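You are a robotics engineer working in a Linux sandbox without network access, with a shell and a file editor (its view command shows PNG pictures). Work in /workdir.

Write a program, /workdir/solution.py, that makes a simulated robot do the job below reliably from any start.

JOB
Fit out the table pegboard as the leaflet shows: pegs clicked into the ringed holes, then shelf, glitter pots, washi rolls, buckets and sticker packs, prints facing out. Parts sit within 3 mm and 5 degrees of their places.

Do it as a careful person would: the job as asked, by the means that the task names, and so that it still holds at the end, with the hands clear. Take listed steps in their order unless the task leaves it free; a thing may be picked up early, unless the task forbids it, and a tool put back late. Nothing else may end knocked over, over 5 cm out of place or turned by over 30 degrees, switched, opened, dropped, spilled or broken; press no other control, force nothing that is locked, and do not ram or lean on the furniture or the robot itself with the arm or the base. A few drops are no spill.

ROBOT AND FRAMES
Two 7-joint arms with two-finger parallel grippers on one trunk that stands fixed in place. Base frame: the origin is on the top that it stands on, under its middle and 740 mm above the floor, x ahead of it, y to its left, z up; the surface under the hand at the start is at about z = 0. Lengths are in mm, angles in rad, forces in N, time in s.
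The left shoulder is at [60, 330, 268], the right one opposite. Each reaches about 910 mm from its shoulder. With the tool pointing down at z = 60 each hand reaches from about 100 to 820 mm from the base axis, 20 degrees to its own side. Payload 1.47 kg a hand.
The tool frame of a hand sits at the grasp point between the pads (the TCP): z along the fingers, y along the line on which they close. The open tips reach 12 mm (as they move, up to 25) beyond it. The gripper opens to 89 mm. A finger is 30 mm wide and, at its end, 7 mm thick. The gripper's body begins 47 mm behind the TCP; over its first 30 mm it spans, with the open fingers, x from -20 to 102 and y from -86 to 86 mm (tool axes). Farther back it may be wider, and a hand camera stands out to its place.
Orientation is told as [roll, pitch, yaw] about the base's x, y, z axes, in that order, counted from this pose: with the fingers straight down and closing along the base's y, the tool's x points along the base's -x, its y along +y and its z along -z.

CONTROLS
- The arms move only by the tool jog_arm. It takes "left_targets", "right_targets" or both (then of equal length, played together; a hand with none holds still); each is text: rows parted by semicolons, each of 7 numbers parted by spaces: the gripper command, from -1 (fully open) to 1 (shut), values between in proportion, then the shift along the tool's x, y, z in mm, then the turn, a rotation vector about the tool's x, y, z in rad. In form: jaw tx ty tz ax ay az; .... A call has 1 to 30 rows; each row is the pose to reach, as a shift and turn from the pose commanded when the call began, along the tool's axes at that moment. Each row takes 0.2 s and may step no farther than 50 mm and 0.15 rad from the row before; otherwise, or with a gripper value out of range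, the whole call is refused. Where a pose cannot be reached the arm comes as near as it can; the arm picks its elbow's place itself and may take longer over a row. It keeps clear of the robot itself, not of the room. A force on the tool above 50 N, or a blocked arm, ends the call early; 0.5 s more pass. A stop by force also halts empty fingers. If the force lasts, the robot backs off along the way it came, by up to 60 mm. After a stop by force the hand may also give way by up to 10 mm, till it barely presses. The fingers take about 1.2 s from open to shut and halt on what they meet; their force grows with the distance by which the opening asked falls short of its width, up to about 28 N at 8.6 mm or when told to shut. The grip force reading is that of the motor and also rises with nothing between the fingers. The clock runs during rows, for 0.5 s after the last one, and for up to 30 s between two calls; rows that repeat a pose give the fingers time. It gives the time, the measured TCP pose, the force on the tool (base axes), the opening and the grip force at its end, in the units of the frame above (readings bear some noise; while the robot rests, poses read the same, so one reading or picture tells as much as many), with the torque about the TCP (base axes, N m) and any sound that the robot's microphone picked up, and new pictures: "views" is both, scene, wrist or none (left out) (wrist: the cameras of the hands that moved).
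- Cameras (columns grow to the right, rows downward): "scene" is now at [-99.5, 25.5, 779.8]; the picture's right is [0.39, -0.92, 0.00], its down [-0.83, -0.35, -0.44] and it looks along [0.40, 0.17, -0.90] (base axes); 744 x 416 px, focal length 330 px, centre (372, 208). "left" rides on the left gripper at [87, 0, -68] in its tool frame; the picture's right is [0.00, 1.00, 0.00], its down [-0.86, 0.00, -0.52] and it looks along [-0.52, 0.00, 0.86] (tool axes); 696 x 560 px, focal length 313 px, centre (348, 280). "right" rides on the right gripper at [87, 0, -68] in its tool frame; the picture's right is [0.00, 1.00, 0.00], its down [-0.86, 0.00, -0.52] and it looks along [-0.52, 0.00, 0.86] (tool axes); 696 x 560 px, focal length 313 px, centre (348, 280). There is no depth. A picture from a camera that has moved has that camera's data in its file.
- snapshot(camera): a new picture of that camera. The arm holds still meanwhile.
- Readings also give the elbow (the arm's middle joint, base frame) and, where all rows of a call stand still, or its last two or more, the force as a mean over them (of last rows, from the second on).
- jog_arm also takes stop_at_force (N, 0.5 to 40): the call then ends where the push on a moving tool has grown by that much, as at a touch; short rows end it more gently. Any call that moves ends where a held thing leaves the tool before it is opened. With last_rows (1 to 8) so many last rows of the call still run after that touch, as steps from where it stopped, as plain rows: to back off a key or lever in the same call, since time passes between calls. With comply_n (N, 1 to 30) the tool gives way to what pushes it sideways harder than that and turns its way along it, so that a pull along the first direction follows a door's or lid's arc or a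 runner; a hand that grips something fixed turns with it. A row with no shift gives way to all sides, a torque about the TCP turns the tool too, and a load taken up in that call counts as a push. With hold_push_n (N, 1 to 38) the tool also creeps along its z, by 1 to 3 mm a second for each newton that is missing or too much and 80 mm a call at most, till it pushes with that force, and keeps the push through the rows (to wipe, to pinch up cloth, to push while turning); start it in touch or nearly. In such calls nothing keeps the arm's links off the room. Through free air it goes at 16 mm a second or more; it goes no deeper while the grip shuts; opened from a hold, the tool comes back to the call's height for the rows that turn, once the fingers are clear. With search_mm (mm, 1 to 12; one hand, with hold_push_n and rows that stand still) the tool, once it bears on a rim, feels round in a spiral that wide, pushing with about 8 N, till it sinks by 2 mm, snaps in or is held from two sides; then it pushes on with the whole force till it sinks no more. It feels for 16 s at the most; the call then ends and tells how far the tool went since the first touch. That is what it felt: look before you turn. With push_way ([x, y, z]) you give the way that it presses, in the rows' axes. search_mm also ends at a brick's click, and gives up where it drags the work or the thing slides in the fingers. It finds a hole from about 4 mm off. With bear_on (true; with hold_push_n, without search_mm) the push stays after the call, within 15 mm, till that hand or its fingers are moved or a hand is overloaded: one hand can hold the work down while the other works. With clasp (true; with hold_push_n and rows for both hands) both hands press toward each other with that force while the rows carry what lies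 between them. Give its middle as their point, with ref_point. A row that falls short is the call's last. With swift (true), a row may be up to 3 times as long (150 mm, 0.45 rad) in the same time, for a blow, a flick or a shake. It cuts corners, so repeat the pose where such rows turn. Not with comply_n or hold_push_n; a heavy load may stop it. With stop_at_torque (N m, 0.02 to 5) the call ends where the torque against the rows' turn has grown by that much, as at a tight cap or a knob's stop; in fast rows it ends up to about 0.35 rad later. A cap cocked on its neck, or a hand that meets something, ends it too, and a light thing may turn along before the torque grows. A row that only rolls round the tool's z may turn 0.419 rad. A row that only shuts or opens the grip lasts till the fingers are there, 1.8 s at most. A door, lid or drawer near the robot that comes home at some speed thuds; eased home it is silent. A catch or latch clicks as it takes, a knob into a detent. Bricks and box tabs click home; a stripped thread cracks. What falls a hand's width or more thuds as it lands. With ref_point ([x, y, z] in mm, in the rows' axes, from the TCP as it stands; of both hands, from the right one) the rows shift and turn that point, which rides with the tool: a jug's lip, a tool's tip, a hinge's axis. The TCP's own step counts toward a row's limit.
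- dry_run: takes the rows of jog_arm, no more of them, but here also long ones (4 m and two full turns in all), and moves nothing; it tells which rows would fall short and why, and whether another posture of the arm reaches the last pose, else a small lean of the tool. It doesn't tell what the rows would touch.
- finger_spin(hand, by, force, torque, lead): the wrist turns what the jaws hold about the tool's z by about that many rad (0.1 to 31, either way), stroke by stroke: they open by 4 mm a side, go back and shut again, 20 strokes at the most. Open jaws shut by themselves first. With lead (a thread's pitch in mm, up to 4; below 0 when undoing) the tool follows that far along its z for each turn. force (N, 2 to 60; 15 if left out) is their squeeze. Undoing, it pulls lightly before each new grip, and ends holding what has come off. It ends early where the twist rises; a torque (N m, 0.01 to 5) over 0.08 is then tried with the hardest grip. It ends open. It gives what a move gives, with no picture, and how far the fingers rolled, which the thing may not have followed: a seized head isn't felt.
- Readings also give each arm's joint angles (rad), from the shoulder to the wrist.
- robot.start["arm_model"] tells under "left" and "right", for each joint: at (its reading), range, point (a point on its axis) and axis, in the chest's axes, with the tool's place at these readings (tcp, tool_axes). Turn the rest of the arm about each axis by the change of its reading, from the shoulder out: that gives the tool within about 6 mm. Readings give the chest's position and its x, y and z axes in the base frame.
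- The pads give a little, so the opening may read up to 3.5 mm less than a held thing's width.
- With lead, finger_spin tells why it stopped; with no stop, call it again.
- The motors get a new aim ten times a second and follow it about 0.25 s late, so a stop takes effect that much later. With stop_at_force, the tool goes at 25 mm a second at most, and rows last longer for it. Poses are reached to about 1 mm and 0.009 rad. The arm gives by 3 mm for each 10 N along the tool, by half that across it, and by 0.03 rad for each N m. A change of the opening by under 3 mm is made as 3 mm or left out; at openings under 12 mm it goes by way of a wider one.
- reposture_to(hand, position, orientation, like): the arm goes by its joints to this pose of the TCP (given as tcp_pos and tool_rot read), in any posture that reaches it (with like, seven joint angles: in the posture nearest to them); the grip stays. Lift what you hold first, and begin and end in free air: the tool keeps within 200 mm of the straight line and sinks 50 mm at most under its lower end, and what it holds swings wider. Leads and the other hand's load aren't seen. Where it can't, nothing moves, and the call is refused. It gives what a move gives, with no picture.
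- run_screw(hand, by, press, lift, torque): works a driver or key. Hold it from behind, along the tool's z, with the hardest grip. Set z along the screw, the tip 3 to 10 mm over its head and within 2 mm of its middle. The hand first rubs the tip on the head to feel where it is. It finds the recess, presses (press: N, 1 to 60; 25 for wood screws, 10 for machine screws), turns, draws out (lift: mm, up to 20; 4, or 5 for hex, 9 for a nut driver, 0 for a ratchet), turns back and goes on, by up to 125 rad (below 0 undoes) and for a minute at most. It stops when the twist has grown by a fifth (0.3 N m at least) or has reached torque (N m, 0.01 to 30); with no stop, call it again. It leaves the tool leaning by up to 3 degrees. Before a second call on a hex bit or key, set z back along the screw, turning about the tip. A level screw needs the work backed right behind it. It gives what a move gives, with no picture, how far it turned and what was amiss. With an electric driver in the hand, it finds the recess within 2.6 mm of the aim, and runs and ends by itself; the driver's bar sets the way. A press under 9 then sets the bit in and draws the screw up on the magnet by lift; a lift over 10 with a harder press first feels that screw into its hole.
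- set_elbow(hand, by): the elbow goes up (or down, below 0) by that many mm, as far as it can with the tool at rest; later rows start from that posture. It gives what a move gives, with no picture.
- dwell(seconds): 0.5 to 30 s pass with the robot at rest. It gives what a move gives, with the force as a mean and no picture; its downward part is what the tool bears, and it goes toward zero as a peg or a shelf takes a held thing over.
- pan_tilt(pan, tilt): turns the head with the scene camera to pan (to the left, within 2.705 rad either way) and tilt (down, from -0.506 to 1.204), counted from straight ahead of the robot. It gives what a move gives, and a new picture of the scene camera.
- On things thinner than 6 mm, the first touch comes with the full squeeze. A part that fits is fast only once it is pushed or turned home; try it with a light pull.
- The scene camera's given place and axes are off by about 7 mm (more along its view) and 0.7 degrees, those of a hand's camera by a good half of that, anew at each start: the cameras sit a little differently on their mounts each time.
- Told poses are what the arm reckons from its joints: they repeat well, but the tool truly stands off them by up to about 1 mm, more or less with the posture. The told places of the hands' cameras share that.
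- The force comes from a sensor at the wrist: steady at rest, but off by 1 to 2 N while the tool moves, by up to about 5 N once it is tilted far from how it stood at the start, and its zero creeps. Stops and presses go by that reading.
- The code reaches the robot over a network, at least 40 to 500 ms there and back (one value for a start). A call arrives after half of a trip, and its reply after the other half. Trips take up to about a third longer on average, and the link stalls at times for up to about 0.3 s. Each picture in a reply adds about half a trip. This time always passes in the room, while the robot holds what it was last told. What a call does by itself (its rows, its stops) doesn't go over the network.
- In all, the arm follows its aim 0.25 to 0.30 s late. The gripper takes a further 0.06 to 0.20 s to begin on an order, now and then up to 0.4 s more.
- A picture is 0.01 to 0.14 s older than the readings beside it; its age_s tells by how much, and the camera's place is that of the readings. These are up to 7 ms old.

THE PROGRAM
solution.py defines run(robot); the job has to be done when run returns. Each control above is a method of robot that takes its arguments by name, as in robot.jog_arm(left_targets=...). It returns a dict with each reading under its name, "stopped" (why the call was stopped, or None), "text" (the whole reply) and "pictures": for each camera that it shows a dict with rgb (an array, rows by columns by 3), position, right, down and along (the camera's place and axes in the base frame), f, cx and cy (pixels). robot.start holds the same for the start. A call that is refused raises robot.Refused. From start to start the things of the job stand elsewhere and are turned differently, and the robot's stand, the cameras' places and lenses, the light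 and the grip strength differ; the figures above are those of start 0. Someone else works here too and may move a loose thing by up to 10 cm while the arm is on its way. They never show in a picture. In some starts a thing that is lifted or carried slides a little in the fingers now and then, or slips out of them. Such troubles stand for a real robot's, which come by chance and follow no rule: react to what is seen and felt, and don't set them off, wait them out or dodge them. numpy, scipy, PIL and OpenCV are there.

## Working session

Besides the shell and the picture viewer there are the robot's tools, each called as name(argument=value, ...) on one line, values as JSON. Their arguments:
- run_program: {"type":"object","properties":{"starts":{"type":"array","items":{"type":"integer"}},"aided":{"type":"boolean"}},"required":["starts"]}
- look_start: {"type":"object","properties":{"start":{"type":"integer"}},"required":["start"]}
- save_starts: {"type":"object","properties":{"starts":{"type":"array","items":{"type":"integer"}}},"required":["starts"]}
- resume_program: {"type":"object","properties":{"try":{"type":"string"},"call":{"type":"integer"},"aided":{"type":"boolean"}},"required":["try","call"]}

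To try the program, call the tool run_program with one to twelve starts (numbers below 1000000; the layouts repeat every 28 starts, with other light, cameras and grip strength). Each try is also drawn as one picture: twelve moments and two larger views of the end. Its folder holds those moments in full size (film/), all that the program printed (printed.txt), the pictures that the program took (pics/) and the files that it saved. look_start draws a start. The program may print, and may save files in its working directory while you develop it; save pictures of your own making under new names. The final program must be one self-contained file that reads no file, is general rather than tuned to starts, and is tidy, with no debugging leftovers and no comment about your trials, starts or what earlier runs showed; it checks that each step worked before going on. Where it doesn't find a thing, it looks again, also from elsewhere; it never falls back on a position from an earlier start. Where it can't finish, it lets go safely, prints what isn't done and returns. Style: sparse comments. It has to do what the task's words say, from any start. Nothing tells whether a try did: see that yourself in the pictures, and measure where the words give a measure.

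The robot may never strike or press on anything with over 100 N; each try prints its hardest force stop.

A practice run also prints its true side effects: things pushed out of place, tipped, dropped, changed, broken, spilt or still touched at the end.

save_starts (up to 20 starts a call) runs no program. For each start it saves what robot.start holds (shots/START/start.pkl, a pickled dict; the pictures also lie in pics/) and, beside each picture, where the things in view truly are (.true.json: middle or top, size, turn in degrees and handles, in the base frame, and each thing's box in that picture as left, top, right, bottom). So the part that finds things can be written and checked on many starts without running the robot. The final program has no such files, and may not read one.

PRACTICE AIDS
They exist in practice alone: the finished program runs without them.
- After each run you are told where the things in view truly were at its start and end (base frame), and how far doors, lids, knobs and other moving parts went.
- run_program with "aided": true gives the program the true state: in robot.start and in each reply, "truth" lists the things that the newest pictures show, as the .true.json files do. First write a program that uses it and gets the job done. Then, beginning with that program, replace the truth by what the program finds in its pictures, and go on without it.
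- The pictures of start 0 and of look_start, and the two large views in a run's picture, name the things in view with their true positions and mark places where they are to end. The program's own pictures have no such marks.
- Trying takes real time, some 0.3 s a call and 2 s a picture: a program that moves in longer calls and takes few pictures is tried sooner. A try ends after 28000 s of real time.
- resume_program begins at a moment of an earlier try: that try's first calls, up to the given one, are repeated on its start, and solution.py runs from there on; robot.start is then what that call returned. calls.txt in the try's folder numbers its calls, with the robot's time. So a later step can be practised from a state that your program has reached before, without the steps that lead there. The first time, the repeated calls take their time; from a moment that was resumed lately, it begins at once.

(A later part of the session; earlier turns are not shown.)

```bash
cd /workdir && cat parts/80_plan.py parts/75_hunt.py
```

```text
# ---------------------------------------------------------------- choosing hands and grasps

Plan = namedtuple("Plan", "cost hand grasp move")
Meeting = namedtuple("Meeting", "cost give take grasp")
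APPROACH, WITHDRAW, MARGIN, BRUSH, LEEWAY = 75.0, 70.0, 0.8, -2.0, 3.0
PASSED_ON = (PEG, SHELF, PACK)
MEETING_POSES = np.array([shift((x, y, 240)) @ spin @ T for x in (300, 370) for y in both(0, 90) for spin in spins(12)
                          for T in (np.eye(4), OVER, ON_SIDE, inv(ON_SIDE), turn(X * np.pi / 2), turn(-X * np.pi / 2))])
TIPTOES = np.array([tiptoe(spin @ turn(Y * tilt * DEG) @ DOWN @ roll) for spin in spins(16) for tilt in (15, 32, 46, 58) for roll in spins(4)])


def back(T, distance):
    return T @ shift(-distance * Z)


class Planner:
    """Finds how a part gets from where it is to its place: in one hand, by passing it on, or by setting it down."""

    def __init__(self, rig, stock):
        self.rig, self.stock = rig, stock
        self.failed = []

    def parked(self, hand):
        return self.rig.barred(hand, self.rig.joints(hand) if self.rig.parked(hand) else PARK[hand], hand_balls(FULL_OPEN))

    def costs(self, hand, paths):
        """Paths like those that failed come last, and are given up in the end."""
        failures = np.zeros(len(paths))
        for failed_hand, T in self.failed:
            alike = (norm(paths[:, :, :3, 3] - T[:3, 3], axis=2) < 15) & ((paths[:, :, :3, :3] * T[:3, :3]).sum((2, 3)) > 2.85)
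            failures += alike.any(1) * (1 if failed_hand == hand else 0.5)
        return np.where(failures < 4, 2.0 * failures, np.inf)

    def pick_paths(self, part, grasp, pose=None):
        """Paths that go to a part and lift it, or draw it out from under the board and what hangs on it."""
        kind, pose = part.kind, part.kind.squared(part.pose if pose is None else pose)
        away = kind.lift * (pose[:3, 2] * np.sign(pose[2, 2]) if abs(pose[2, 2]) > (0.85 if kind is PEG else 0.95) else Z)
        overhead = self.rig.solids["board"] + [solid for other in self.stock.parts if other.hung for solid in self.rig.solids[other.name]]
        roofed = cast(apply(pose, kind.edges[:, :3]), Z, overhead, 4).min() < kind.lift
        return np.array([[back(T, APPROACH), T, back(T, APPROACH) if roofed else shift(away) @ T] for T in pose @ kind.twins @ grasp.pose])

    def place_paths(self, part, grasp):
        board = self.stock.eyes.board[:3, :3]
        tools = self.stock.goal(part) @ part.kind.lean @ part.kind.twins @ grasp.pose
        return np.array([[shift(board @ offset) @ T for offset in part.kind.entry] + [T, back(T, WITHDRAW)] for T in tools])

    def mend_paths(self, part, grasp):
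        """Paths that take hold of a part on the board and free it, or that press on a peg's end."""
        places = self.place_paths(part, grasp)
        if not grasp.width:
            return places[:, :2]
        tools = part.pose @ part.kind.lean @ part.kind.twins @ grasp.pose
        raised = shift(self.stock.eyes.board[:3, :3] @ part.kind.entry[-1])
        return np.array([[back(T, APPROACH), T, raised @ T, *place[-3:]] for T, place in zip(tools, places)])

    def move(self, hand, part, grasp, paths, near=None, margin=MARGIN):
        return self.rig.choose(hand, paths, hand_balls(grasp.gape), margin, [part.name], near, self.costs(hand, paths), self.parked(OTHER[hand]))

    def ranked(self, part, paths_of, ways, margin=MARGIN):
        """Of some (cost, hand, grasp), those whose paths may do, the likeliest first."""
        rated = []
        for cost, hand, grasp in ways:
            paths = paths_of(part, grasp)
            guess = self.rig.rate(hand, paths, hand_balls(grasp.gape), margin, [part.name], costs=self.costs(hand, paths))[1].min()
            rated.append((cost + guess, hand, grasp))
        return sorted((way for way in rated if np.isfinite(way[0])), key=lambda way: way[0])

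    def plans(self, part, paths_of, ways, count, margin=MARGIN):
        """So many of them that do, each with its move."""
        plans = (Plan(cost, hand, grasp, self.move(hand, part, grasp, paths_of(part, grasp), None, margin))
                 for cost, hand, grasp in self.ranked(part, paths_of, ways, margin))
        return itertools.islice((plan for plan in plans if plan.move), count)

    @staticmethod
    def ways(grasps):
        return [(grasp.cost, hand, grasp) for hand in HANDS for grasp in grasps]

    def placers(self, part):
        return self.ranked(part, self.place_paths, self.ways(part.kind.grasps))

    def placing(self, hand, part, grasp, near=None):
        return self.move(hand, part, grasp, self.place_paths(part, grasp), near) if grasp.cost < MAKESHIFT else None

    def mending(self, part):
        for grasps in (PRESSES * int(self.stock.pressable(part)), part.kind.grasps):
            plans = list(self.plans(part, self.mend_paths, self.ways(grasps), 4))
            if plans:
                return min(plans, key=lambda plan: plan.move.cost + plan.grasp.cost)
        return None

    def direct(self, part, pose, placers):
        best = None
        for guess, hand, grasp, pick in self.plans(part, partial(self.pick_paths, pose=pose), placers, 12):
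            if best and guess > best.cost - 0.3:
                break
            place = self.placing(hand, part, grasp, pick.last)
            if place and (best is None or pick.cost + place.cost + grasp.cost < best.cost):
                best = Plan(pick.cost + place.cost + grasp.cost, hand, grasp, pick)
        return best

    def meeting(self, hand, part, grasp, placers):
        """Where and how the other hand can take the part over."""
        rig, taker, pairs = self.rig, OTHER[hand], []

        def swept(T, grasp):
            return [placed(back(T, d), hand_balls(grasp.gape if d else grasp.width)) for d in (0, 0.1, 28, 60)]

        held = swept(grasp.pose, grasp)
        for cost, _, wanted in (way for way in placers if way[1] == taker):
            for T in part.kind.twins @ wanted.pose:
                taking = swept(T, wanted)
                room = min(ball_gap(np.vstack(held), taking[0]), ball_gap(held[0], np.vstack(taking)))
                if room > 4:
                    pairs.append((cost + max(14 - room, 0) / 5, wanted._replace(pose=T)))
        holding = np.vstack([hand_balls(grasp.gape), placed(inv(grasp.pose), part.kind.load)])
        for cost, wanted in sorted(pairs, key=lambda pair: pair[0])[:6]:
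            tools = {hand: MEETING_POSES @ grasp.pose, taker: MEETING_POSES @ wanted.pose}
            awkward = sum(norm(T[:, :3, 3] - 247 * T[:, :3, 2] - SHOULDER[h], axis=1) / 200 + 2 * np.maximum(T[:, 2, 2] + 0.2, 0) for h, T in tools.items())
            easy = np.argsort(awkward + 0.8 * (MEETING_POSES[:, 2, 2] < 0.9))[:60]
            gives = np.array([[T, back(T, WITHDRAW)] for T in tools[hand][easy]])
            takes = np.array([[back(T, APPROACH), T] for T in tools[taker][easy]])
            guess = (rig.rate(hand, gives, holding, 25, [part.name], costs=self.costs(hand, gives))[1]
                     + rig.rate(taker, takes, hand_balls(wanted.gape), 25, [part.name], costs=self.costs(taker, takes))[1])
            for n in np.argsort(guess)[:min(4, np.isfinite(guess).sum())]:
                give = rig.choose(hand, gives[n:n + 1], holding, 25, [part.name], other=self.parked(taker))
                take = give and rig.choose(taker, takes[n:n + 1], hand_balls(wanted.gape), 25, [part.name],
                                           other=rig.barred(hand, give.first, NO_LOAD))
                if take and self.placing(taker, part, wanted, take.last):
                    return Meeting(cost + give.cost + take.cost, give, take, wanted)
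        return None

    def onward(self, part, pose, placers):
        """A pick from which the part goes to its place without being set down."""
        plan = self.direct(part, pose, placers)
        if plan or part.kind not in PASSED_ON:
            return plan
        takers = {hand for _, hand, _ in placers}
        givers = [way for way in self.ways(part.kind.grasps + part.kind.pinches * (part.kind is PACK)) if OTHER[way[1]] in takers]
        plans = self.plans(part, partial(self.pick_paths, pose=pose), givers, 8)
        return next((plan for plan in plans if self.meeting(plan.hand, part, plan.grasp, placers)), None)

    @staticmethod
    def rests(kind, grasp):
        """The poses, just over the table, in which a thing so held can be let go."""
        poses = shift(LEEWAY * Z) @ kind.stands
        return [pose for pose in poses if clearance(placed(pose @ kind.twins @ grasp.pose, hand_balls(grasp.gape)), [TABLE]).max() > 0.4]

    def staging(self, hand, part, grasp, placers=None):
        """A move that sets the part down on a free spot; with placers, on one from which it can go on."""
        stock, kind, rests = self.stock, part.kind, self.rests(part.kind, grasp)
        if not rests:
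            return None
        spots = stock.spots(30)
        spots = spots[(spots[:, 0] > 150) & (spots[:, 0] < stock.eyes.board[0, 3] - 130)]
        spots[:, 2] = stock.floor(spots)
        poses = np.array([shift(spot) @ rest for spot in spots for rest in rests])
        room = clearance(placed(poses, kind.load), self.rig.room(("floors", part.name)))
        far = np.max([norm(poses[:, :2, 3] - SHOULDER[h][:2], axis=1) for h in HANDS], 0)
        far += 2 * np.maximum(260 - np.min([norm(poses[:, :2, 3] - SHOULDER[h][:2], axis=1) for h in HANDS], 0), 0)
        order = np.argsort(far / 100 + np.maximum(55 - room, 0) / 12 + 1.5 * (poses[:, 2, 2] < 0.9) + 1e3 * (room < 14))[:(room >= 14).sum()]
        dead_ends = 0
        for _ in range(40):
            if not len(order) or dead_ends > 6:
                break
            pose = poses[order[0]]
            put = self.move(hand, part, grasp, self.pick_paths(part, grasp, pose)[:, ::-1])
            if put and (placers is None or self.onward(part, shift(-LEEWAY * Z) @ pose, placers)):
                return put
            alike = (norm(poses[order, :3, 3] - pose[:3, 3], axis=1) < 70) & ((poses[order, :3, :3] * pose[:3, :3]).sum((1, 2)) > 2.6)
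            order, dead_ends = order[~alike], dead_ends + bool(put)
        return None

    def relay(self, hand, part, grasp, placers):
        """A meeting or a move to a free spot, for a part that this hand can't place."""
        ways = [partial(self.staging, hand, part, grasp, placers), partial(self.meeting, hand, part, grasp, placers)]
        return next(filter(None, (way() for way in (ways[::-1] if part.kind in PASSED_ON else ways))), None)

    def picks(self, part, count, margin=MARGIN):
        return self.plans(part, self.pick_paths, self.ways(part.kind.grasps + part.kind.pinches), count, margin)

    def fetching(self, part):
        """How to pick the part up; at a pinch the fingers may brush its neighbours."""
        placers = self.placers(part)
        plan = self.onward(part, part.pose, placers)
        if plan or not placers:
            return plan
        makeshifts = []
        for margin in (MARGIN, BRUSH):
            for plan in self.picks(part, 4, margin):
                if self.relay(plan.hand, part, plan.grasp, placers):
                    return plan
                makeshifts.append(plan)
        return next((plan for plan in makeshifts if self.staging(plan.hand, part, plan.grasp)), None)

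    def sliding(self, part):
        """For a part that no pinch gets at: a move that lays the shut fingers on its top, a little behind, and draws it into the open."""
        balls, solids = placed(part.pose, part.kind.load * (1, 1, 1, 1 / 1.2)), self.rig.room(("floors", part.name))
        slides = np.array([0 * Z, *(way * distance for way in ring_of(16) for distance in (25, 50, 85))])
        swept = np.array([[placed(shift(slide * s + 2 * Z), balls) for s in np.linspace(0, 1, 7)] for slide in slides])
        room = clearance(swept, solids)
        above = clearance(columns(part.pose[:3, 3] + slides + 75 * Z, 0)[:, None], solids + list(COLUMN.values()))
        gain = np.where(room.min(1) > min(room[0, 0], 0) - 1, np.minimum(above, 70) + np.minimum(room[:, -1], 15) - norm(slides, axis=1) / 10, -np.inf)
        tops = balls[balls[:, 2] + balls[:, 3] > (balls[:, 2] + balls[:, 3]).max() - 4]
        tops = tops[[(tops[:, :3] @ way).argmax() for way in ring_of(6)]]
        for slide in slides[np.argsort(-gain)[:min((gain > gain[0] + 5).sum(), 8)]]:
            spots = np.unique(tops[:, :3] + tops[:, 3:] * (0.8 * Z - 0.6 * unit(slide)), axis=0)
            paths = np.array([[back(T, APPROACH), T, shift(slide) @ T, back(shift(slide) @ T, 40)] for spot in spots for T in shift(spot) @ TIPTOES])
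            moves = [self.rig.choose(hand, paths, hand_balls(0), MARGIN, [part.name], None, self.costs(hand, paths), self.parked(OTHER[hand])) for hand in HANDS]
            if any(moves):
                return min(filter(None, moves), key=lambda move: move.cost)
        return None

    def hindrance(self, part):
        """A loose neighbour without which the hands would get at the part."""
        solids, loose = self.rig.solids, [other for other in self.stock.parts if other.pose is not None and not other.hung and other.socket is None]
        near = sorted((other for other in loose if 0 < gap(other.pose, part.pose)[0] < 170), key=lambda other: gap(other.pose, part.pose)[0])
        for count, other in enumerate(near, 1):
            self.rig.solids = {**solids, **{gone.name: [] for gone in near[:count]}}
            free = any(self.picks(part, 1)) or self.sliding(part)
            self.rig.solids = solids
            if free:
                return other
        return None

    def setting_aside(self, part):
        """A pick from which the part can be put on a free spot."""
        ways = [way for way in self.ways(part.kind.grasps + part.kind.pinches) if self.rests(part.kind, way[2])]
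        return next((plan for plan in self.plans(part, self.pick_paths, ways, 4) if self.staging(plan.hand, part, plan.grasp)), None)


# ---------------------------------------------------------------- hunting for a lost part

class Lead(namedtuple("Lead", "merit pose")):
    def __gt__(self, other):
        return self.merit > other.merit


NO_LEAD = Lead(0.0, None)
MAP_X, MAP_Y = np.arange(-622.0, 32, 4), np.arange(-640.0, 556, 4)
WILD = (3, 2.5, 2, 1.5, 1.1, 0.7)
AROUND = np.arange(-170.0, 171, 2)


class Hunt:
    """Maps where the table shows edges of the part's colour that no known thing accounts for, and tries the part there in all poses."""

    def __init__(self, stock, part, views=()):
        self.stock, self.part, self.views, self.dismissed = stock, part, [], []
        self.random, self.enough = stock.rig.random, part.kind.sure - 0.045 * part.searches
        self.points = apply(stock.eyes.board, np.array(list(itertools.product(MAP_X, MAP_Y, [-LOWEST_ROW]))))
        self.points[:, 2] = stock.floor(self.points) + 8
        self.last_seen = apply(stock.eyes.board, -300 * X) if part.last_seen is None else part.last_seen
        self.odds = np.where(self.points[:, 0] > 40, 1, 0.2) / (1 + (norm((self.points - self.last_seen)[:, :2], axis=1) / 300) ** 2)
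        self.marks, self.weights, self.shown, self.fresh = np.zeros((4, len(self.points)))
        for view in views:
            self.add(view)

    def blurred(self, values, width):
        return cv2.GaussianBlur(values.reshape(len(MAP_X), -1), (0, 0), width / 4).ravel()

    def add(self, view):
        rig, eye = self.stock.rig, view.pose[:3, 3]
        distance = norm(self.points - eye, axis=1)
        seen = np.flatnonzero(view.sees(self.points) & (distance < 600))
        free = cast(eye, unit(self.points[seen] - eye), rig.room(["floors"]) + TRUNK + list(COLUMN.values()), 4) - distance[seen]
        self.shown[seen] += (300 / distance[seen]) ** 4 * (free > -25)
        seen = seen[free > 12]
        energy = sum((slope ** 2).sum(2) for slope in view.slopes) / view.level ** 2
        edges = (energy / (energy + 0.06 ** 2)) ** 2 * cv2.dilate(view.tint(self.part.colour), np.ones((5, 5)))
        marks = sample(cv2.GaussianBlur(edges, (0, 0), 1.6), view.pixels(apply(inv(view.pose), self.points[seen])))
        self.marks[seen] += marks * (300 / distance[seen]) ** 2
        self.weights[seen] += (300 / distance[seen]) ** 2
        self.fresh[seen] = 1
        self.views = self.views[-3:] + [view]

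    def settler(self, spot):
        """What lets poses near a spot down onto whatever is there."""
        stock, kind, top = self.stock, self.part.kind, spot[2] + 70
        above = [part.name for part in stock.parts if part.hung and part.kind not in (SHELF, POT)]
        origins = np.dstack([*np.meshgrid(spot[0] + AROUND, spot[1] + AROUND, indexing="ij"), np.full((len(AROUND),) * 2, top)])
        balls = kind.load[::len(kind.load) // 60 + 1]
        radii = np.minimum(balls[:, 3] / 1.2, kind.solids[0][1].min())
        heights = top - cast(origins, -Z, stock.rig.room(("board", "surroundings", *above)))
        heights = cv2.dilate(heights, cv2.getStructuringElement(cv2.MORPH_ELLIPSE, (int(radii.min() / 3) * 2 + 1,) * 2))

        def settle(poses):
            centres = apply(poses, balls[:, :3])
            i, j = (np.searchsorted(AROUND[:-1] + 1, centres[..., axis] - spot[axis]) for axis in (0, 1))
            poses[:, 2, 3] += (heights[i, j] + radii - centres[..., 2]).max(1)
            return poses

        return settle

    def seeds(self, spot, views, count=16000):
        """The likeliest ways in which the part may lie near a spot: let down much as it would rest, or leaning anyhow."""
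        kind, colour, random = self.part.kind, self.part.colour, self.random
        settle, views, size = self.settler(spot), [view.softened() for view in views], norm(kind.load[:, :3], axis=1).max()

        def ground(poses):
            low = apply(poses, kind.edges[::5, :3])[..., 2].min(1) - spot[2]
            poses[:, 2, 3] += np.clip(low, -10, 18) - low
            return poses

        for slants, lower, rounds in (((0, 0, 0.15, 0.4), settle, (1.6, 1.1, 0.7)), ((3,), ground, WILD)):
            poses = np.array(kind.falls)[random.integers(len(kind.falls), size=count)]
            tilts = random.normal(0, 1, (count, 3)) * (1, 1, 0) * random.choice(slants, (count, 1))
            poses[:, :3, :3] = Rotation.from_rotvec(tilts).as_matrix() @ about(2, random.uniform(0, 2 * np.pi, count)) @ poses[:, :3, :3]
            poses[:, :3, 3] = spot + random.normal(0, 10 + 0.35 * size, (count, 3))
            poses = poses[np.argsort(-likeness(kind, colour, lower(poses), views, False))[:count // 4]]
            for scale in rounds:
                poses = lower(jitter(poses[np.argsort(-likeness(kind, colour, poses, views))[:int(100 + 80 * scale)]], FALLEN * scale, 7, random))
            yield poses

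    def suspicion(self, pose, views):
        """Rims and ledges look much like a peg, but were there from the start; they pass for a pack's edges only from one side."""
        stock, kind, hiders = self.stock, self.part.kind, self.stock.hiders(self.part)
        if kind is PEG:
            views = [view for view in stock.first_views if view.sees(pose[None, :3, 3])[0] and norm((view.pose - pose)[:3, 3]) < 560]
            far = 0.04 * min(norm((pose[:3, 3] - self.last_seen)[:2]) / 300, 1)
            return far + (max(likeness(PEG, "wood", pose[None], views, True, hiders)[0] - 0.27, 0) if views else 0.05)
        if kind is PACK:
            *_, second, best = sorted([0, *(outline_score(PACK, pose[None], [view], hiders)[0] for view in views)])
            points = apply(pose, PACK.edges[:, :3])
            return 0.16 * max(0.75 - second / (best + 0.01), 0) + 0.015 * np.clip(np.median(stock.floor(points) - points[:, 2]) - 2, 0, 10)
        return 0

    def search(self, spot, views):
        """The best lead near a spot. Known things of the part's colour count for little, save the block, on which a peg may lie."""
        stock, part, hiders = self.stock, self.part, self.stock.hiders(self.part)
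        alike = [solid for thing in (*stock.trays, *stock.parts) if thing.colour == part.colour
                 for solid in stock.rig.solids.get(thing.name, ())[:4 if part.kind is PEG and thing is stock.peg_tray else None]]
        views = sorted((view for view in views if view.sees(spot[None])[0]), key=lambda v: norm(v.pose[:3, 3] - spot) + 300 * v.covered(spot, hiders))
        if not views:
            return NO_LEAD
        views, standing = views[:3], stock.seeds(part, spot, 50)
        standing = standing[norm(standing[:, :2, 3] - spot[:2], axis=1) < 110]
        wary = [view.wary(part.colour, alike) for view in views]
        matches = [match for seeds in self.seeds(spot, wary) for match in stock.matches(part, seeds, wary, 2)]
        if matches:
            matches += stock.matches(part, jitter(max(matches, key=lambda match: match[0])[2][None], FALLEN * (3, 3, 3, 1, 1, 1), 1500, self.random), wary, 1)
        matches = [(likely - self.suspicion(pose, views), seen, pose) for likely, seen, pose in matches]
        matches += stock.matches(part, standing, [view.wary(part.colour) for view in views], 1)
        return max((Lead(likely * min(seen / 0.8, 1) ** 0.3 - 0.03 * sum(norm(pose[:3, 3] - p) < 15 for p in part.doubted), pose)
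                    for likely, seen, pose in matches), default=NO_LEAD)

    def leads(self, count=3):
        """Tries the most marked spots of those that were shown since the last time."""
        strength = self.blurred(self.marks / (self.weights + 0.25), 14) * np.sqrt(self.odds) * (self.blurred(self.fresh, 10) > 0.2)
        self.fresh[:], spots = 0, []
        while len(spots) < count:
            for spot in self.dismissed + spots:
                strength[norm(self.points - spot, axis=1) < 55] = 0
            if strength.max() < 0.02:
                break
            spots.append(self.points[strength.argmax()])
        return [self.search(spot, self.views) for spot in spots]

    def look(self, target, elevations, distance, unlike=()):
        view = self.stock.eyes.look_from(target, elevations, distance, unlike=unlike)
        if view:
            self.add(view)
        return [view] if view else []

    def verify(self, spot):
        """Looks closely from two sides."""
        stock, part = self.stock, self.part
        views = self.look(spot, (70, 85, 55, 40, 25), 230)
        views += self.look(spot, (50, 65, 35, 22), 230, views)
        stock.review(views, True)
        self.dismissed.append(spot)
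        lead = self.search(spot, views)
        if lead.merit < self.enough - 0.04:
            return NO_LEAD
        likely = likeness(part.kind, part.colour, lead.pose[None], views, True, stock.hiders(part))[0]
        return Lead(lead.merit, stock.levelled(part, likely, lead.pose, views))

    def run(self):
        """The part's pose, or None. A pack, which is easily mistaken, is taken early only where it shows clearly."""
        stock, part, leads, closer_looks, best = self.stock, self.part, [], 0, NO_LEAD
        if part.kind is POT and stock.shelf.hung and norm(self.last_seen - stock.shelf.pose[:3, 3]) < 130:
            middle = apply(stock.shelf.pose, 25 * Z)
            self.look(middle, (50, 35), 260, self.look(middle, (50, 35), 260))
            leads += [self.search(apply(stock.shelf.pose, (x, 0, 25)), self.views) for x in (-60, 0, 60)]
        below = self.points[(norm(self.points - self.last_seen, axis=1) + 1e3 * (self.points[:, 0] > stock.eyes.board[0, 3] - 80)).argmin()]
        views = self.look(below, (80, 88, 68, 55), 330)
        views += self.look(below, (50, 40, 62), 330, views)
        stock.review(views)
        leads.append(self.search(below, views))
        if part.kind is PEG and stock.peg_tray.pose is not None:
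            leads.append(self.search(apply(stock.peg_tray.pose @ BLOCK, 30 * Z), views))
        for look in range(9):
            leads += self.leads()
            bar = 0.74 - 0.05 * look if part.kind is PACK else 0
            while closer_looks < 3 + look // 2 and best.merit <= bar:
                lead = max((lead for lead in leads if lead.merit and all(norm(lead.pose[:3, 3] - spot) > 25 for spot in self.dismissed)), default=NO_LEAD)
                if lead.merit < self.enough - 0.025 * look:
                    break
                closer_looks += 1
                best = max(best, self.verify(lead.pose[:3, 3]))
            if best.merit > bar:
                break
            target = self.points[self.blurred(self.odds * np.exp(-3 * self.shown), 70).argmax()]
            self.look(target, (65, 80, 50, 35, 20), 330)
            self.shown += norm(self.points - target, axis=1) < 110
        return best.pose
```

```bash
cd /workdir && cat parts/90_job.py
```

```text
# ---------------------------------------------------------------- the job

Hold = namedtuple("Hold", "hand part grasp")
STEADY = np.array([1.5, 0.8, 1.5, 0.01, 0.02, 0.01])
SLIDING = np.array([4, 0.5, 4, 0.012, 0.12, 0.012])
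HANGING = np.array([4, 1.5, 1.5, 0.05, 0.05, 0.07])
DROOPING = np.array([6, 3, 4, 0.1, 0.1, 0.1])
TIPPED = np.array([7, 7, 3, 0.3, 0.3, 1.5])
TOUCH, SQUEEZE, NUDGE, CLICK, PRESS = 6.0, 12.0, 9.0, 18.0, 26.0
PECKS = np.vstack([0 * Z, 1.6 * ring_of(6), 3.0 * ring_of(12)])
THREADS = [0 * Y, 2.5 * Y, -2.5 * Y, 2.5 * Z, -2.5 * Z]


class Job:
    def __init__(self, robot):
        self.rig = Rig(robot)
        self.eyes = Eyes(self.rig)
        self.stock = Stock(self.rig, self.eyes)
        self.planner = Planner(self.rig, self.stock)
        self.hold = None

    # ---- holding

    def keep(self, hand, part, grasp):
        self.hold = Hold(hand, part, grasp)
        self.rig.load[hand] = placed(inv(grasp.pose), part.kind.load)
        part.socket, part.hung, part.fallen = None, False, False
        self.stock.note(part, None)

    def held_pose(self):
        return self.rig.tool(self.hold.hand) @ inv(self.hold.grasp.pose)

    def grips(self, hand, grasp):
        return max(grasp.width - 4.5, 0.8) < self.rig.opening(hand) < grasp.width + 3.5

    def assure(self):
        if not self.grips(self.hold.hand, self.hold.grasp):
            raise Trouble("it slipped out of the fingers")

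    def let_go(self):
        self.assure()
        hand, part, grasp = self.hold
        self.stock.note(part, self.held_pose())
        self.rig.jog(hand, opening=grasp.gape, rest=3)
        self.hold, self.rig.load[hand] = None, NO_LOAD

    def leave(self):
        """Lets go of a part that rests on the table, and draws back."""
        hand, part, _ = self.hold
        self.let_go()
        part.fallen = True
        self.rig.jog(hand, [back(self.rig.tool(hand), APPROACH)], step=15)

    def lose(self, part, position):
        part.last_seen, part.socket, part.doubted = position, None, []
        part.fallen, part.hung, part.done = True, False, False
        self.stock.note(part, None)

    def recover(self):
        """After a trouble: a part that has left the fingers is on its place, if it was near, or else on the table."""
        self.rig.call("dwell", seconds=1.0)
        if self.hold and not self.grips(self.hold.hand, self.hold.grasp):
            (hand, part, grasp), pose = self.hold, self.held_pose()
            self.hold, self.rig.load[hand] = None, NO_LOAD
            self.lose(part, pose[:3, 3])
            if gap(pose, self.stock.goal(part))[0] < 45:
                part.hung, part.fallen = True, False
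                self.stock.note(part, self.stock.goal(part))
                self.rig.jog(hand, opening=grasp.gape, rest=2)
                self.feel(hand, [back(self.rig.tool(hand), 40)])

    # ---- going up to things

    def fail(self, hand, T, why):
        self.planner.failed.append((hand, T))
        raise Trouble(why)

    def approach(self, move, opening=None, alone=True):
        if alone:
            self.rig.make_way(move.hand)
        if opening is not None:
            self.rig.jog(move.hand, opening=opening)
        try:
            self.rig.travel(move.hand, move.first, move.path[0])
        except Trouble as trouble:
            self.fail(move.hand, move.path[0], str(trouble))

    def clear_for(self, hand, part, grasp, path, margin=-0.5):
        """Makes sure that the hand can go along a path, if need be by parking the other."""
        rig, balls = self.rig, hand_balls(grasp.gape)
        if rig.hand_room(line(path), balls, [part.name]).min() < margin:
            raise Trouble("the way to it is not clear")
        if not rig.can_follow(hand, path, balls):
            rig.park(OTHER[hand])
        if not rig.can_follow(hand, path, balls, -6):
            self.fail(hand, path[0], "the arm can't follow")

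    def feel(self, hand, path, force=TOUCH):
        """Goes along a path and tells whether something stopped it; the last bit is a move of its own, which makes it exact."""
        *way, before, end = [self.rig.tool(hand), *path]
        nearly = blend(end, before, min(4 / (gap(before, end)[0] + 0.1), 0.5))
        legs = [*way, before, nearly][1:], [end]
        return any(self.rig.jog(hand, leg, step=12, rest=1, stop_at_force=force) for leg in legs) or gap(self.rig.tool(hand), end)[0] > 3

    def seize(self, hand, grasp, before, at):
        rig = self.rig
        if not self.feel(hand, [blend(at, before, 0.66), at]) or gap(rig.tool(hand), at)[0] < (3 if grasp.cost < MAKESHIFT else 5):
            rig.jog(hand, opening=grasp.width - SQUEEZE, rest=3)
            if self.grips(hand, grasp):
                return
        rig.jog(hand, opening=grasp.gape, rest=2)
        rig.jog(hand, [before], step=15)
        self.fail(hand, at, "the fingers missed it")

    # ---- looking at the work

    def watch(self, hand, part, pose, twice=True):
        """Views of a part at the fingers by this hand and the other; and what takes true poses to those this arm tells."""
        solids = self.rig.room(("floors", "surroundings", part.name))
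        points = apply(pose, part.kind.edges[::len(part.kind.edges) // 12, :3])
        views = [self.eyes.view(hand), twice and self.eyes.look_across(hand, points, solids)]
        views = list(filter(None, views))
        errors = [self.eyes.anchor(view, self.stock.hiders(part) + part.kind.at(pose)) for view in views]
        return views, errors[0]

    def measure(self, views, error):
        """Finds how the part lies in the fingers."""
        self.assure()
        hand, part, grasp = self.hold
        tool, swing = inv(error) @ self.rig.tool(hand), 1 if part.misses or part.kind in (PEG, SHELF, PACK) else 0.25
        spreads = STEADY, SLIDING * (1, 1, 1, 1, swing, 1), SLIDING * (3, 1, 3, 1, 2 * swing, 1)
        hiders = self.stock.hiders() + self.rig.solids["board"]
        pose = retrace(part.kind, part.colour, tool @ inv(grasp.pose), views, spreads, tool, hiders)
        if part.kind is SHELF:
            slid = [relocate(SHELF, part.colour, pose @ shift(x * X), views, SLIDING * (2, 1, 2, 1, 1, 1), tool, hiders)[1] for x in both(30, 60)]
            scores = outline_score(SHELF, np.array([pose, *slid]), views, hiders)
            if scores.max() > max(scores[0] + 0.1, 0.4):
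                pose = slid[scores.argmax() - 1]
        self.keep(hand, part, grasp._replace(pose=inv(pose) @ tool))

    def slid(self, view, error):
        hand, part, grasp = self.hold
        tool = inv(error) @ self.rig.tool(hand)
        pose = fit(part.kind, tool @ inv(grasp.pose), [view], SLIDING / 8, tool, (1.5, 1, 0.8))
        likely, other = relocate(part.kind, part.colour, pose, [view], SLIDING, tool)
        distance, angle = gap(part.kind.aligned(other, pose), pose)
        return distance > 2.5 or angle > 3 * DEG or likely > likeness(part.kind, part.colour, pose[None], [view])[0] + 0.08

    def examine(self):
        """Looks at the held part, a peg only where in doubt; returns what takes true poses to those that the arm tells."""
        hand, part, _ = self.hold
        if part.kind is PEG and not part.misses:
            (view,), error = self.watch(hand, part, self.held_pose(), False)
            if not self.slid(view, error):
                return error
        views, error = self.watch(hand, part, self.held_pose())
        self.measure(views, error)
        if part.kind is POT:
            shelf, hiders = self.stock.shelf, self.stock.hiders(self.stock.shelf) + POT.at(self.held_pose())
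            seen = fit(SHELF, shelf.pose, views, (1, 1, 0.3, 0.004, 0.004, 0.004), shelf.pose, (2, 1.2, 0.8), hiders)
            self.stock.note(shelf, seen)
        return error

    def check(self, part, views):
        """Finds a part on the board and, save for a peg, judges whether it is in its place; False where it is not to be seen."""
        stock, goal = self.stock, self.stock.goal(part)
        spread = DROOPING if part.kind is PEG else HANGING
        likely, pose = relocate(part.kind, part.colour, part.pose, views, spread, self.eyes.board, stock.hiders(part))
        part.done = False
        if likely < part.kind.sure - 0.15:
            return False
        if part.kind is POT and relocate(POT, part.colour, goal @ ON_SIDE, views, TIPPED, solids=stock.hiders(part), count=2500)[0] > likely + 0.04:
            return False
        stock.note(part, part.kind.aligned(pose, goal))
        if part.kind is PEG:
            return True
        miss, angle = (part.pose - goal)[:3, 3] @ self.eyes.board[:3, :3], gap(part.pose, goal)[1]
        limits, turned = ((4, 4, 3), 6) if part.kind is POT else ((2.1, 3, 3), 3.4) if part.mends < 2 else ((2.8, 3, 3), 4.6)
        part.done, part.trouble = (abs(miss) < limits).all() and angle < turned * DEG, "it is off its place"
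        return True

    # ---- the steps

    def pick(self, part, plan):
        rig, stock, hand, grasp = self.rig, self.stock, plan.hand, plan.grasp
        self.approach(plan.move, grasp.gape)
        views = list(filter(None, [self.eyes.view(hand), part.socket is None and self.eyes.look_beside(hand)]))
        if not stock.confirm(part, views):
            if part.fallen or part.kind is PEG or not stock.find(part, views, part.pose[:3, 3], 130, 0.08):
                stock.doubt(part)
                stock.seek(part)
            raise Trouble("it was not where it had been")
        stock.review(views, part.fallen)
        before, at, lifted = path = self.planner.pick_paths(part, grasp)[plan.move.index]
        self.clear_for(hand, part, grasp, path, BRUSH - 1 if part.fallen else -0.5)
        stock.doubt(part)
        self.seize(hand, grasp, before, at)
        snag = 4 if part.fallen else BUMP
        self.keep(hand, part, grasp)
        if rig.jog(hand, [blend(at, lifted, 0.3)], step=4, stop_at_force=snag):
            self.assure()
            rig.jog(hand, [at], step=4)
            self.leave()
            self.fail(hand, at, "it is caught")
        if rig.jog(hand, [lifted], step=15):
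            raise Trouble(rig.now["stopped"])

    def slide(self, part, move):
        rig, hand, (before, start, end, _) = self.rig, move.hand, move.path
        self.approach(move, 0)
        self.planner.failed.append((hand, start))
        self.lose(part, (part.pose + end - start)[:3, 3])
        self.feel(hand, [blend(start, before, 0.4), shift(3 * Z) @ start], 4)
        tool = rig.tool(hand)
        if gap(tool, start)[0] < 9:
            rig.jog(hand, [tool] * 5 + [shift((end - start)[:3, 3]) @ tool], step=4, hold_push_n=4, push_way=(-tool[2, :3]).tolist())
            rig.jog(hand, [shift(5 * Z) @ rig.tool(hand)], step=4)
        self.feel(hand, [back(rig.tool(hand), 40)])

    def place(self, move):
        hand, part, _ = self.hold
        self.approach(move)
        path = self.examine() @ self.planner.place_paths(part, self.hold.grasp)[move.index]
        distance, angle = gap(path[0], self.rig.tool(hand))
        if distance < 12 and angle < 8 * DEG:
            self.put_on(path)

    def put_on(self, path):
        rig, (hand, part, grasp) = self.rig, self.hold
        self.clear_for(hand, part, grasp, path)
        clicks = rig.clicks
        {PEG: self.seat, POT: self.peck}.get(part.kind, self.thread)(hand, *path[:-1])
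        self.let_go()
        self.stock.note(part, self.stock.goal(part))
        part.hung = True
        rig.jog(hand, [back(rig.tool(hand), WITHDRAW)], step=12)
        if part.kind is PEG:
            part.done, part.trouble = rig.clicks > clicks, "it has not clicked in"
        else:
            self.check(part, self.watch(hand, part, part.pose)[0])

    def back_out(self, hand, path, why):
        self.assure()
        self.hold.part.misses += 1
        self.rig.jog(hand, path, step=8)
        raise Trouble(why)

    def push(self, hand, force):
        """Pushes straight at the board and lets up. The arm yields aslant; a side force from that would jam a peg."""
        rig, inward, tool = self.rig, self.eyes.board[:3, 0], self.rig.tool(hand)
        way = unit(give(hand, rig.joints(hand), force * inward) + 3 * inward)
        rig.jog(hand, rest=15, hold_push_n=force * way @ inward, push_way=(way @ tool[:3, :3]).tolist())
        reached = rig.tool(hand)
        rig.jog(hand, [shift(give(hand, rig.joints(hand), rig.force(hand))) @ reached], step=3, rest=2)
        return reached

    def seat(self, hand, before, goal):
        """Finds the hole and clicks the peg in; one that is held from the side would slip, and is only set in."""
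        rig, inward, clicks = self.rig, self.eyes.board[:3, 0], self.rig.clicks
        force = CLICK if inward @ goal[:3, 2] > 0.6 else NUDGE
        self.feel(hand, [before, shift(-inward * 21) @ goal])
        self.assure()
        rig.jog(hand, rest=3, hold_push_n=force, search_mm=4, push_way=(inward @ goal[:3, :3]).tolist())
        self.assure()
        if rig.clicks == clicks and 0 < (goal - rig.tool(hand))[:3, 3] @ inward < 10:
            self.push(hand, force + 2)
        if rig.clicks == clicks:
            part = self.hold.part
            part.misses += 1
            error = self.examine()
            short = (inv(error) @ self.held_pose() - self.stock.goal(part))[:3, 3] @ self.eyes.board[:3, :3]
            if short[0] < -11 or norm(short[1:]) > 4:
                self.back_out(hand, [shift(-inward * 30) @ rig.tool(hand)], "the hole was not found")

    def peck(self, hand, *path):
        """Tries spots round the goal till the pot sinks into its recess."""
        rig, (*entry, goal), heights = self.rig, path, []

        def lower(offset):
            aim, raised = shift(offset) @ goal, shift(10 * Z) @ rig.tool(hand)
            rig.jog(hand, [raised, shift((raised - aim)[2, 3] * Z) @ aim], step=4, rest=1)
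            rig.jog(hand, [shift(-10 * Z) @ aim], step=2, rest=1, stop_at_force=2.5)
            self.assure()
            return (rig.tool(hand) - goal)[2, 3]

        for offset in PECKS if not self.feel(hand, entry) else ():
            heights.append(lower(offset))
            if heights[0] < 2.5 or heights[-1] < max(heights) - 7:
                return
            if heights[-1] > min(heights) + 7 and lower(PECKS[np.argmin(heights)]) < max(heights) - 7:
                return
        self.back_out(hand, [shift(20 * Z) @ rig.tool(hand)], "the recess was not found")

    def thread(self, hand, *path):
        """Takes the part in over its peg and lowers it."""
        *entry, goal = path
        for offset in THREADS:
            way = [shift(self.eyes.board[:3, :3] @ offset) @ T for T in entry]
            if not self.feel(hand, way):
                self.feel(hand, [goal], 4)
                return
            self.assure()
            self.rig.jog(hand, way[:1], step=8)
        self.back_out(hand, entry[:1], "it does not go over the peg")

    def press(self, part, plan):
        """Pushes a peg home with the shut fingers."""
        rig, hand, board, clicks = self.rig, plan.hand, self.eyes.board[:3, :3], self.rig.clicks
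        self.approach(plan.move, 0)
        views, error = self.watch(hand, part, part.pose)
        if self.check(part, views) and not self.stock.pressable(part):
            return
        before, home = error @ plan.move.path
        part.mends += 1
        touched = self.feel(hand, [before, shift(board[:, 0] * 4) @ home])
        if touched:
            depth, *aside = (self.push(hand, PRESS + 3 * min(part.mends, 3)) - home)[:3, 3] @ board
            part.done = rig.clicks > clicks or part.mends > 1 and -2 < depth < 3 and norm(aside) < 5
        rig.jog(hand, [before], step=12)
        if not touched:
            self.lose(part, part.pose[:3, 3])

    def mend(self, part, plan):
        """Looks closely at a part on the board, and sets it right where it is off."""
        hand, grasp = plan.hand, plan.grasp
        self.approach(plan.move, grasp.gape)
        views, error = self.watch(hand, part, part.pose)
        if not self.check(part, views):
            return self.lose(part, part.pose[:3, 3])
        if not part.done:
            part.mends += 1
            before, at, raised, *_ = path = error @ self.planner.mend_paths(part, grasp)[plan.move.index]
            self.clear_for(hand, part, grasp, path)
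            self.seize(hand, grasp, before, at)
            self.keep(hand, part, grasp)
            self.feel(hand, [raised])
            self.put_on(self.examine() @ self.planner.place_paths(part, self.hold.grasp)[plan.move.index][-3:])

    def hand_over(self, meeting):
        rig, (giver, part, _) = self.rig, self.hold
        taker = OTHER[giver]
        self.approach(meeting.give)
        self.approach(meeting.take, meeting.grasp.gape, alone=False)
        self.measure([self.eyes.view(hand) for hand in HANDS], np.eye(4))
        at = self.held_pose() @ meeting.grasp.pose
        self.seize(taker, meeting.grasp, back(at, APPROACH), at)
        rig.jog(giver, opening=self.hold.grasp.gape, rest=3)
        rig.load[giver] = NO_LOAD
        self.keep(taker, part, meeting.grasp)
        rig.jog(giver, [back(rig.tool(giver), WITHDRAW)], step=15)

    def set_down(self, move):
        hand, part, grasp = self.hold
        self.approach(move)
        at = self.examine() @ move.path[1] @ inv(grasp.pose) @ self.hold.grasp.pose
        self.feel(hand, [shift(30 * Z) @ at, shift(-(LEEWAY + 4) * Z) @ at], 4)
        self.leave()

    def carry_on(self):
        planner, (hand, part, grasp) = self.planner, self.hold
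        move = planner.placing(hand, part, grasp)
        if move:
            return self.place(move)
        move = planner.relay(hand, part, grasp, planner.placers(part)) or planner.staging(hand, part, grasp)
        if not move:
            raise Trouble("no way to take it on")
        return (self.hand_over if isinstance(move, Meeting) else self.set_down)(move)

    def uncover(self, part):
        """Draws a part that can't be picked up into the open, or takes up a thing that is in the way."""
        part.shifts += 1
        move = self.planner.sliding(part)
        if move:
            return self.slide(part, move)
        other = self.planner.hindrance(part)
        plan = other and self.planner.setting_aside(other)
        if not plan:
            raise Impasse("the hands can't get at it")
        self.pick(other, plan)

    def advance(self, part):
        """Takes the part one step nearer to its place."""
        if self.hold:
            return self.carry_on() if self.hold.part is part else self.put_away()
        if part.pose is None:
            return self.stock.seek(part)
        plan = self.planner.mending(part) if part.hung else self.planner.fetching(part)
        if not plan and not part.hung and not part.fallen:
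            self.stock.seek(part)
            plan = self.planner.fetching(part)
        if not plan and not part.hung and part.shifts < 8:
            return self.uncover(part)
        if not plan:
            raise Impasse("the hands can't get at it")
        return (self.pick if not part.hung else self.mend if plan.grasp.width else self.press)(part, plan)

    def put_away(self):
        """Frees the hand: the part goes on a free spot, or else straight down."""
        for careful in (True, True, False):
            if self.hold is None:
                return
            try:
                move = careful and self.planner.staging(*self.hold)
                if move:
                    self.set_down(move)
                elif not careful:
                    hand, height = self.hold.hand, self.held_pose()[2, 3]
                    self.feel(hand, [shift(-height * Z) @ self.rig.tool(hand)])
                    self.hold.part.fallen = True
                    self.let_go()
                    self.rig.jog(hand, [shift(height * Z) @ self.rig.tool(hand)])
            except Trouble:
                self.recover()

    def work_on(self, part, patient):
        enough = min(part.troubles + 5, 15)
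        for _ in range(16):
            if part.done or part.troubles >= enough or patient and self.stock.hemmed_in(part):
                break
            try:
                self.advance(part)
            except Trouble as trouble:
                part.troubles, part.trouble = part.troubles + 1, str(trouble)
                self.recover()
                if isinstance(trouble, Impasse):
                    break
        self.put_away()

    def fit_out(self):
        for kind, patient in itertools.product((PEG, SHELF, POT, ROLL, BUCKET, PACK), (True, False, False)):
            for part in self.stock.of(kind):
                if all(need.hung for need in part.needs):
                    self.work_on(part, patient)

    def inspect(self):
        """Looks over both halves of the board; what seems amiss is no longer taken as done."""
        stock, eyes = self.stock, self.eyes
        for column in (1, 5):
            target = apply(eyes.board, hole(column, 1.4) - 30 * X)
            views = list(filter(None, (eyes.look_from(target, (24, 12, 38), 330, (a, a - 15, a + 15)) for a in (150, 210))))
            for view in views:
                eyes.anchor(view, stock.hiders())
            for part in stock.parts:
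                if views and part.done and part.kind is not PEG and abs(part.pose[1, 3] - target[1]) < 2 * PITCH:
                    part.mends = max(part.mends, 2)
                    self.check(part, views)


def run(robot):
    job = Job(robot)
    try:
        job.stock.survey()
        job.fit_out()
        job.inspect()
        job.fit_out()
        for hand in HANDS:
            job.rig.make_way(hand)
    except Trouble as trouble:
        print(f"Stopped: {trouble}.")
    for part in job.stock.parts:
        if not part.done:
            print(f"Not done: {part.name} ({part.trouble}).")
```

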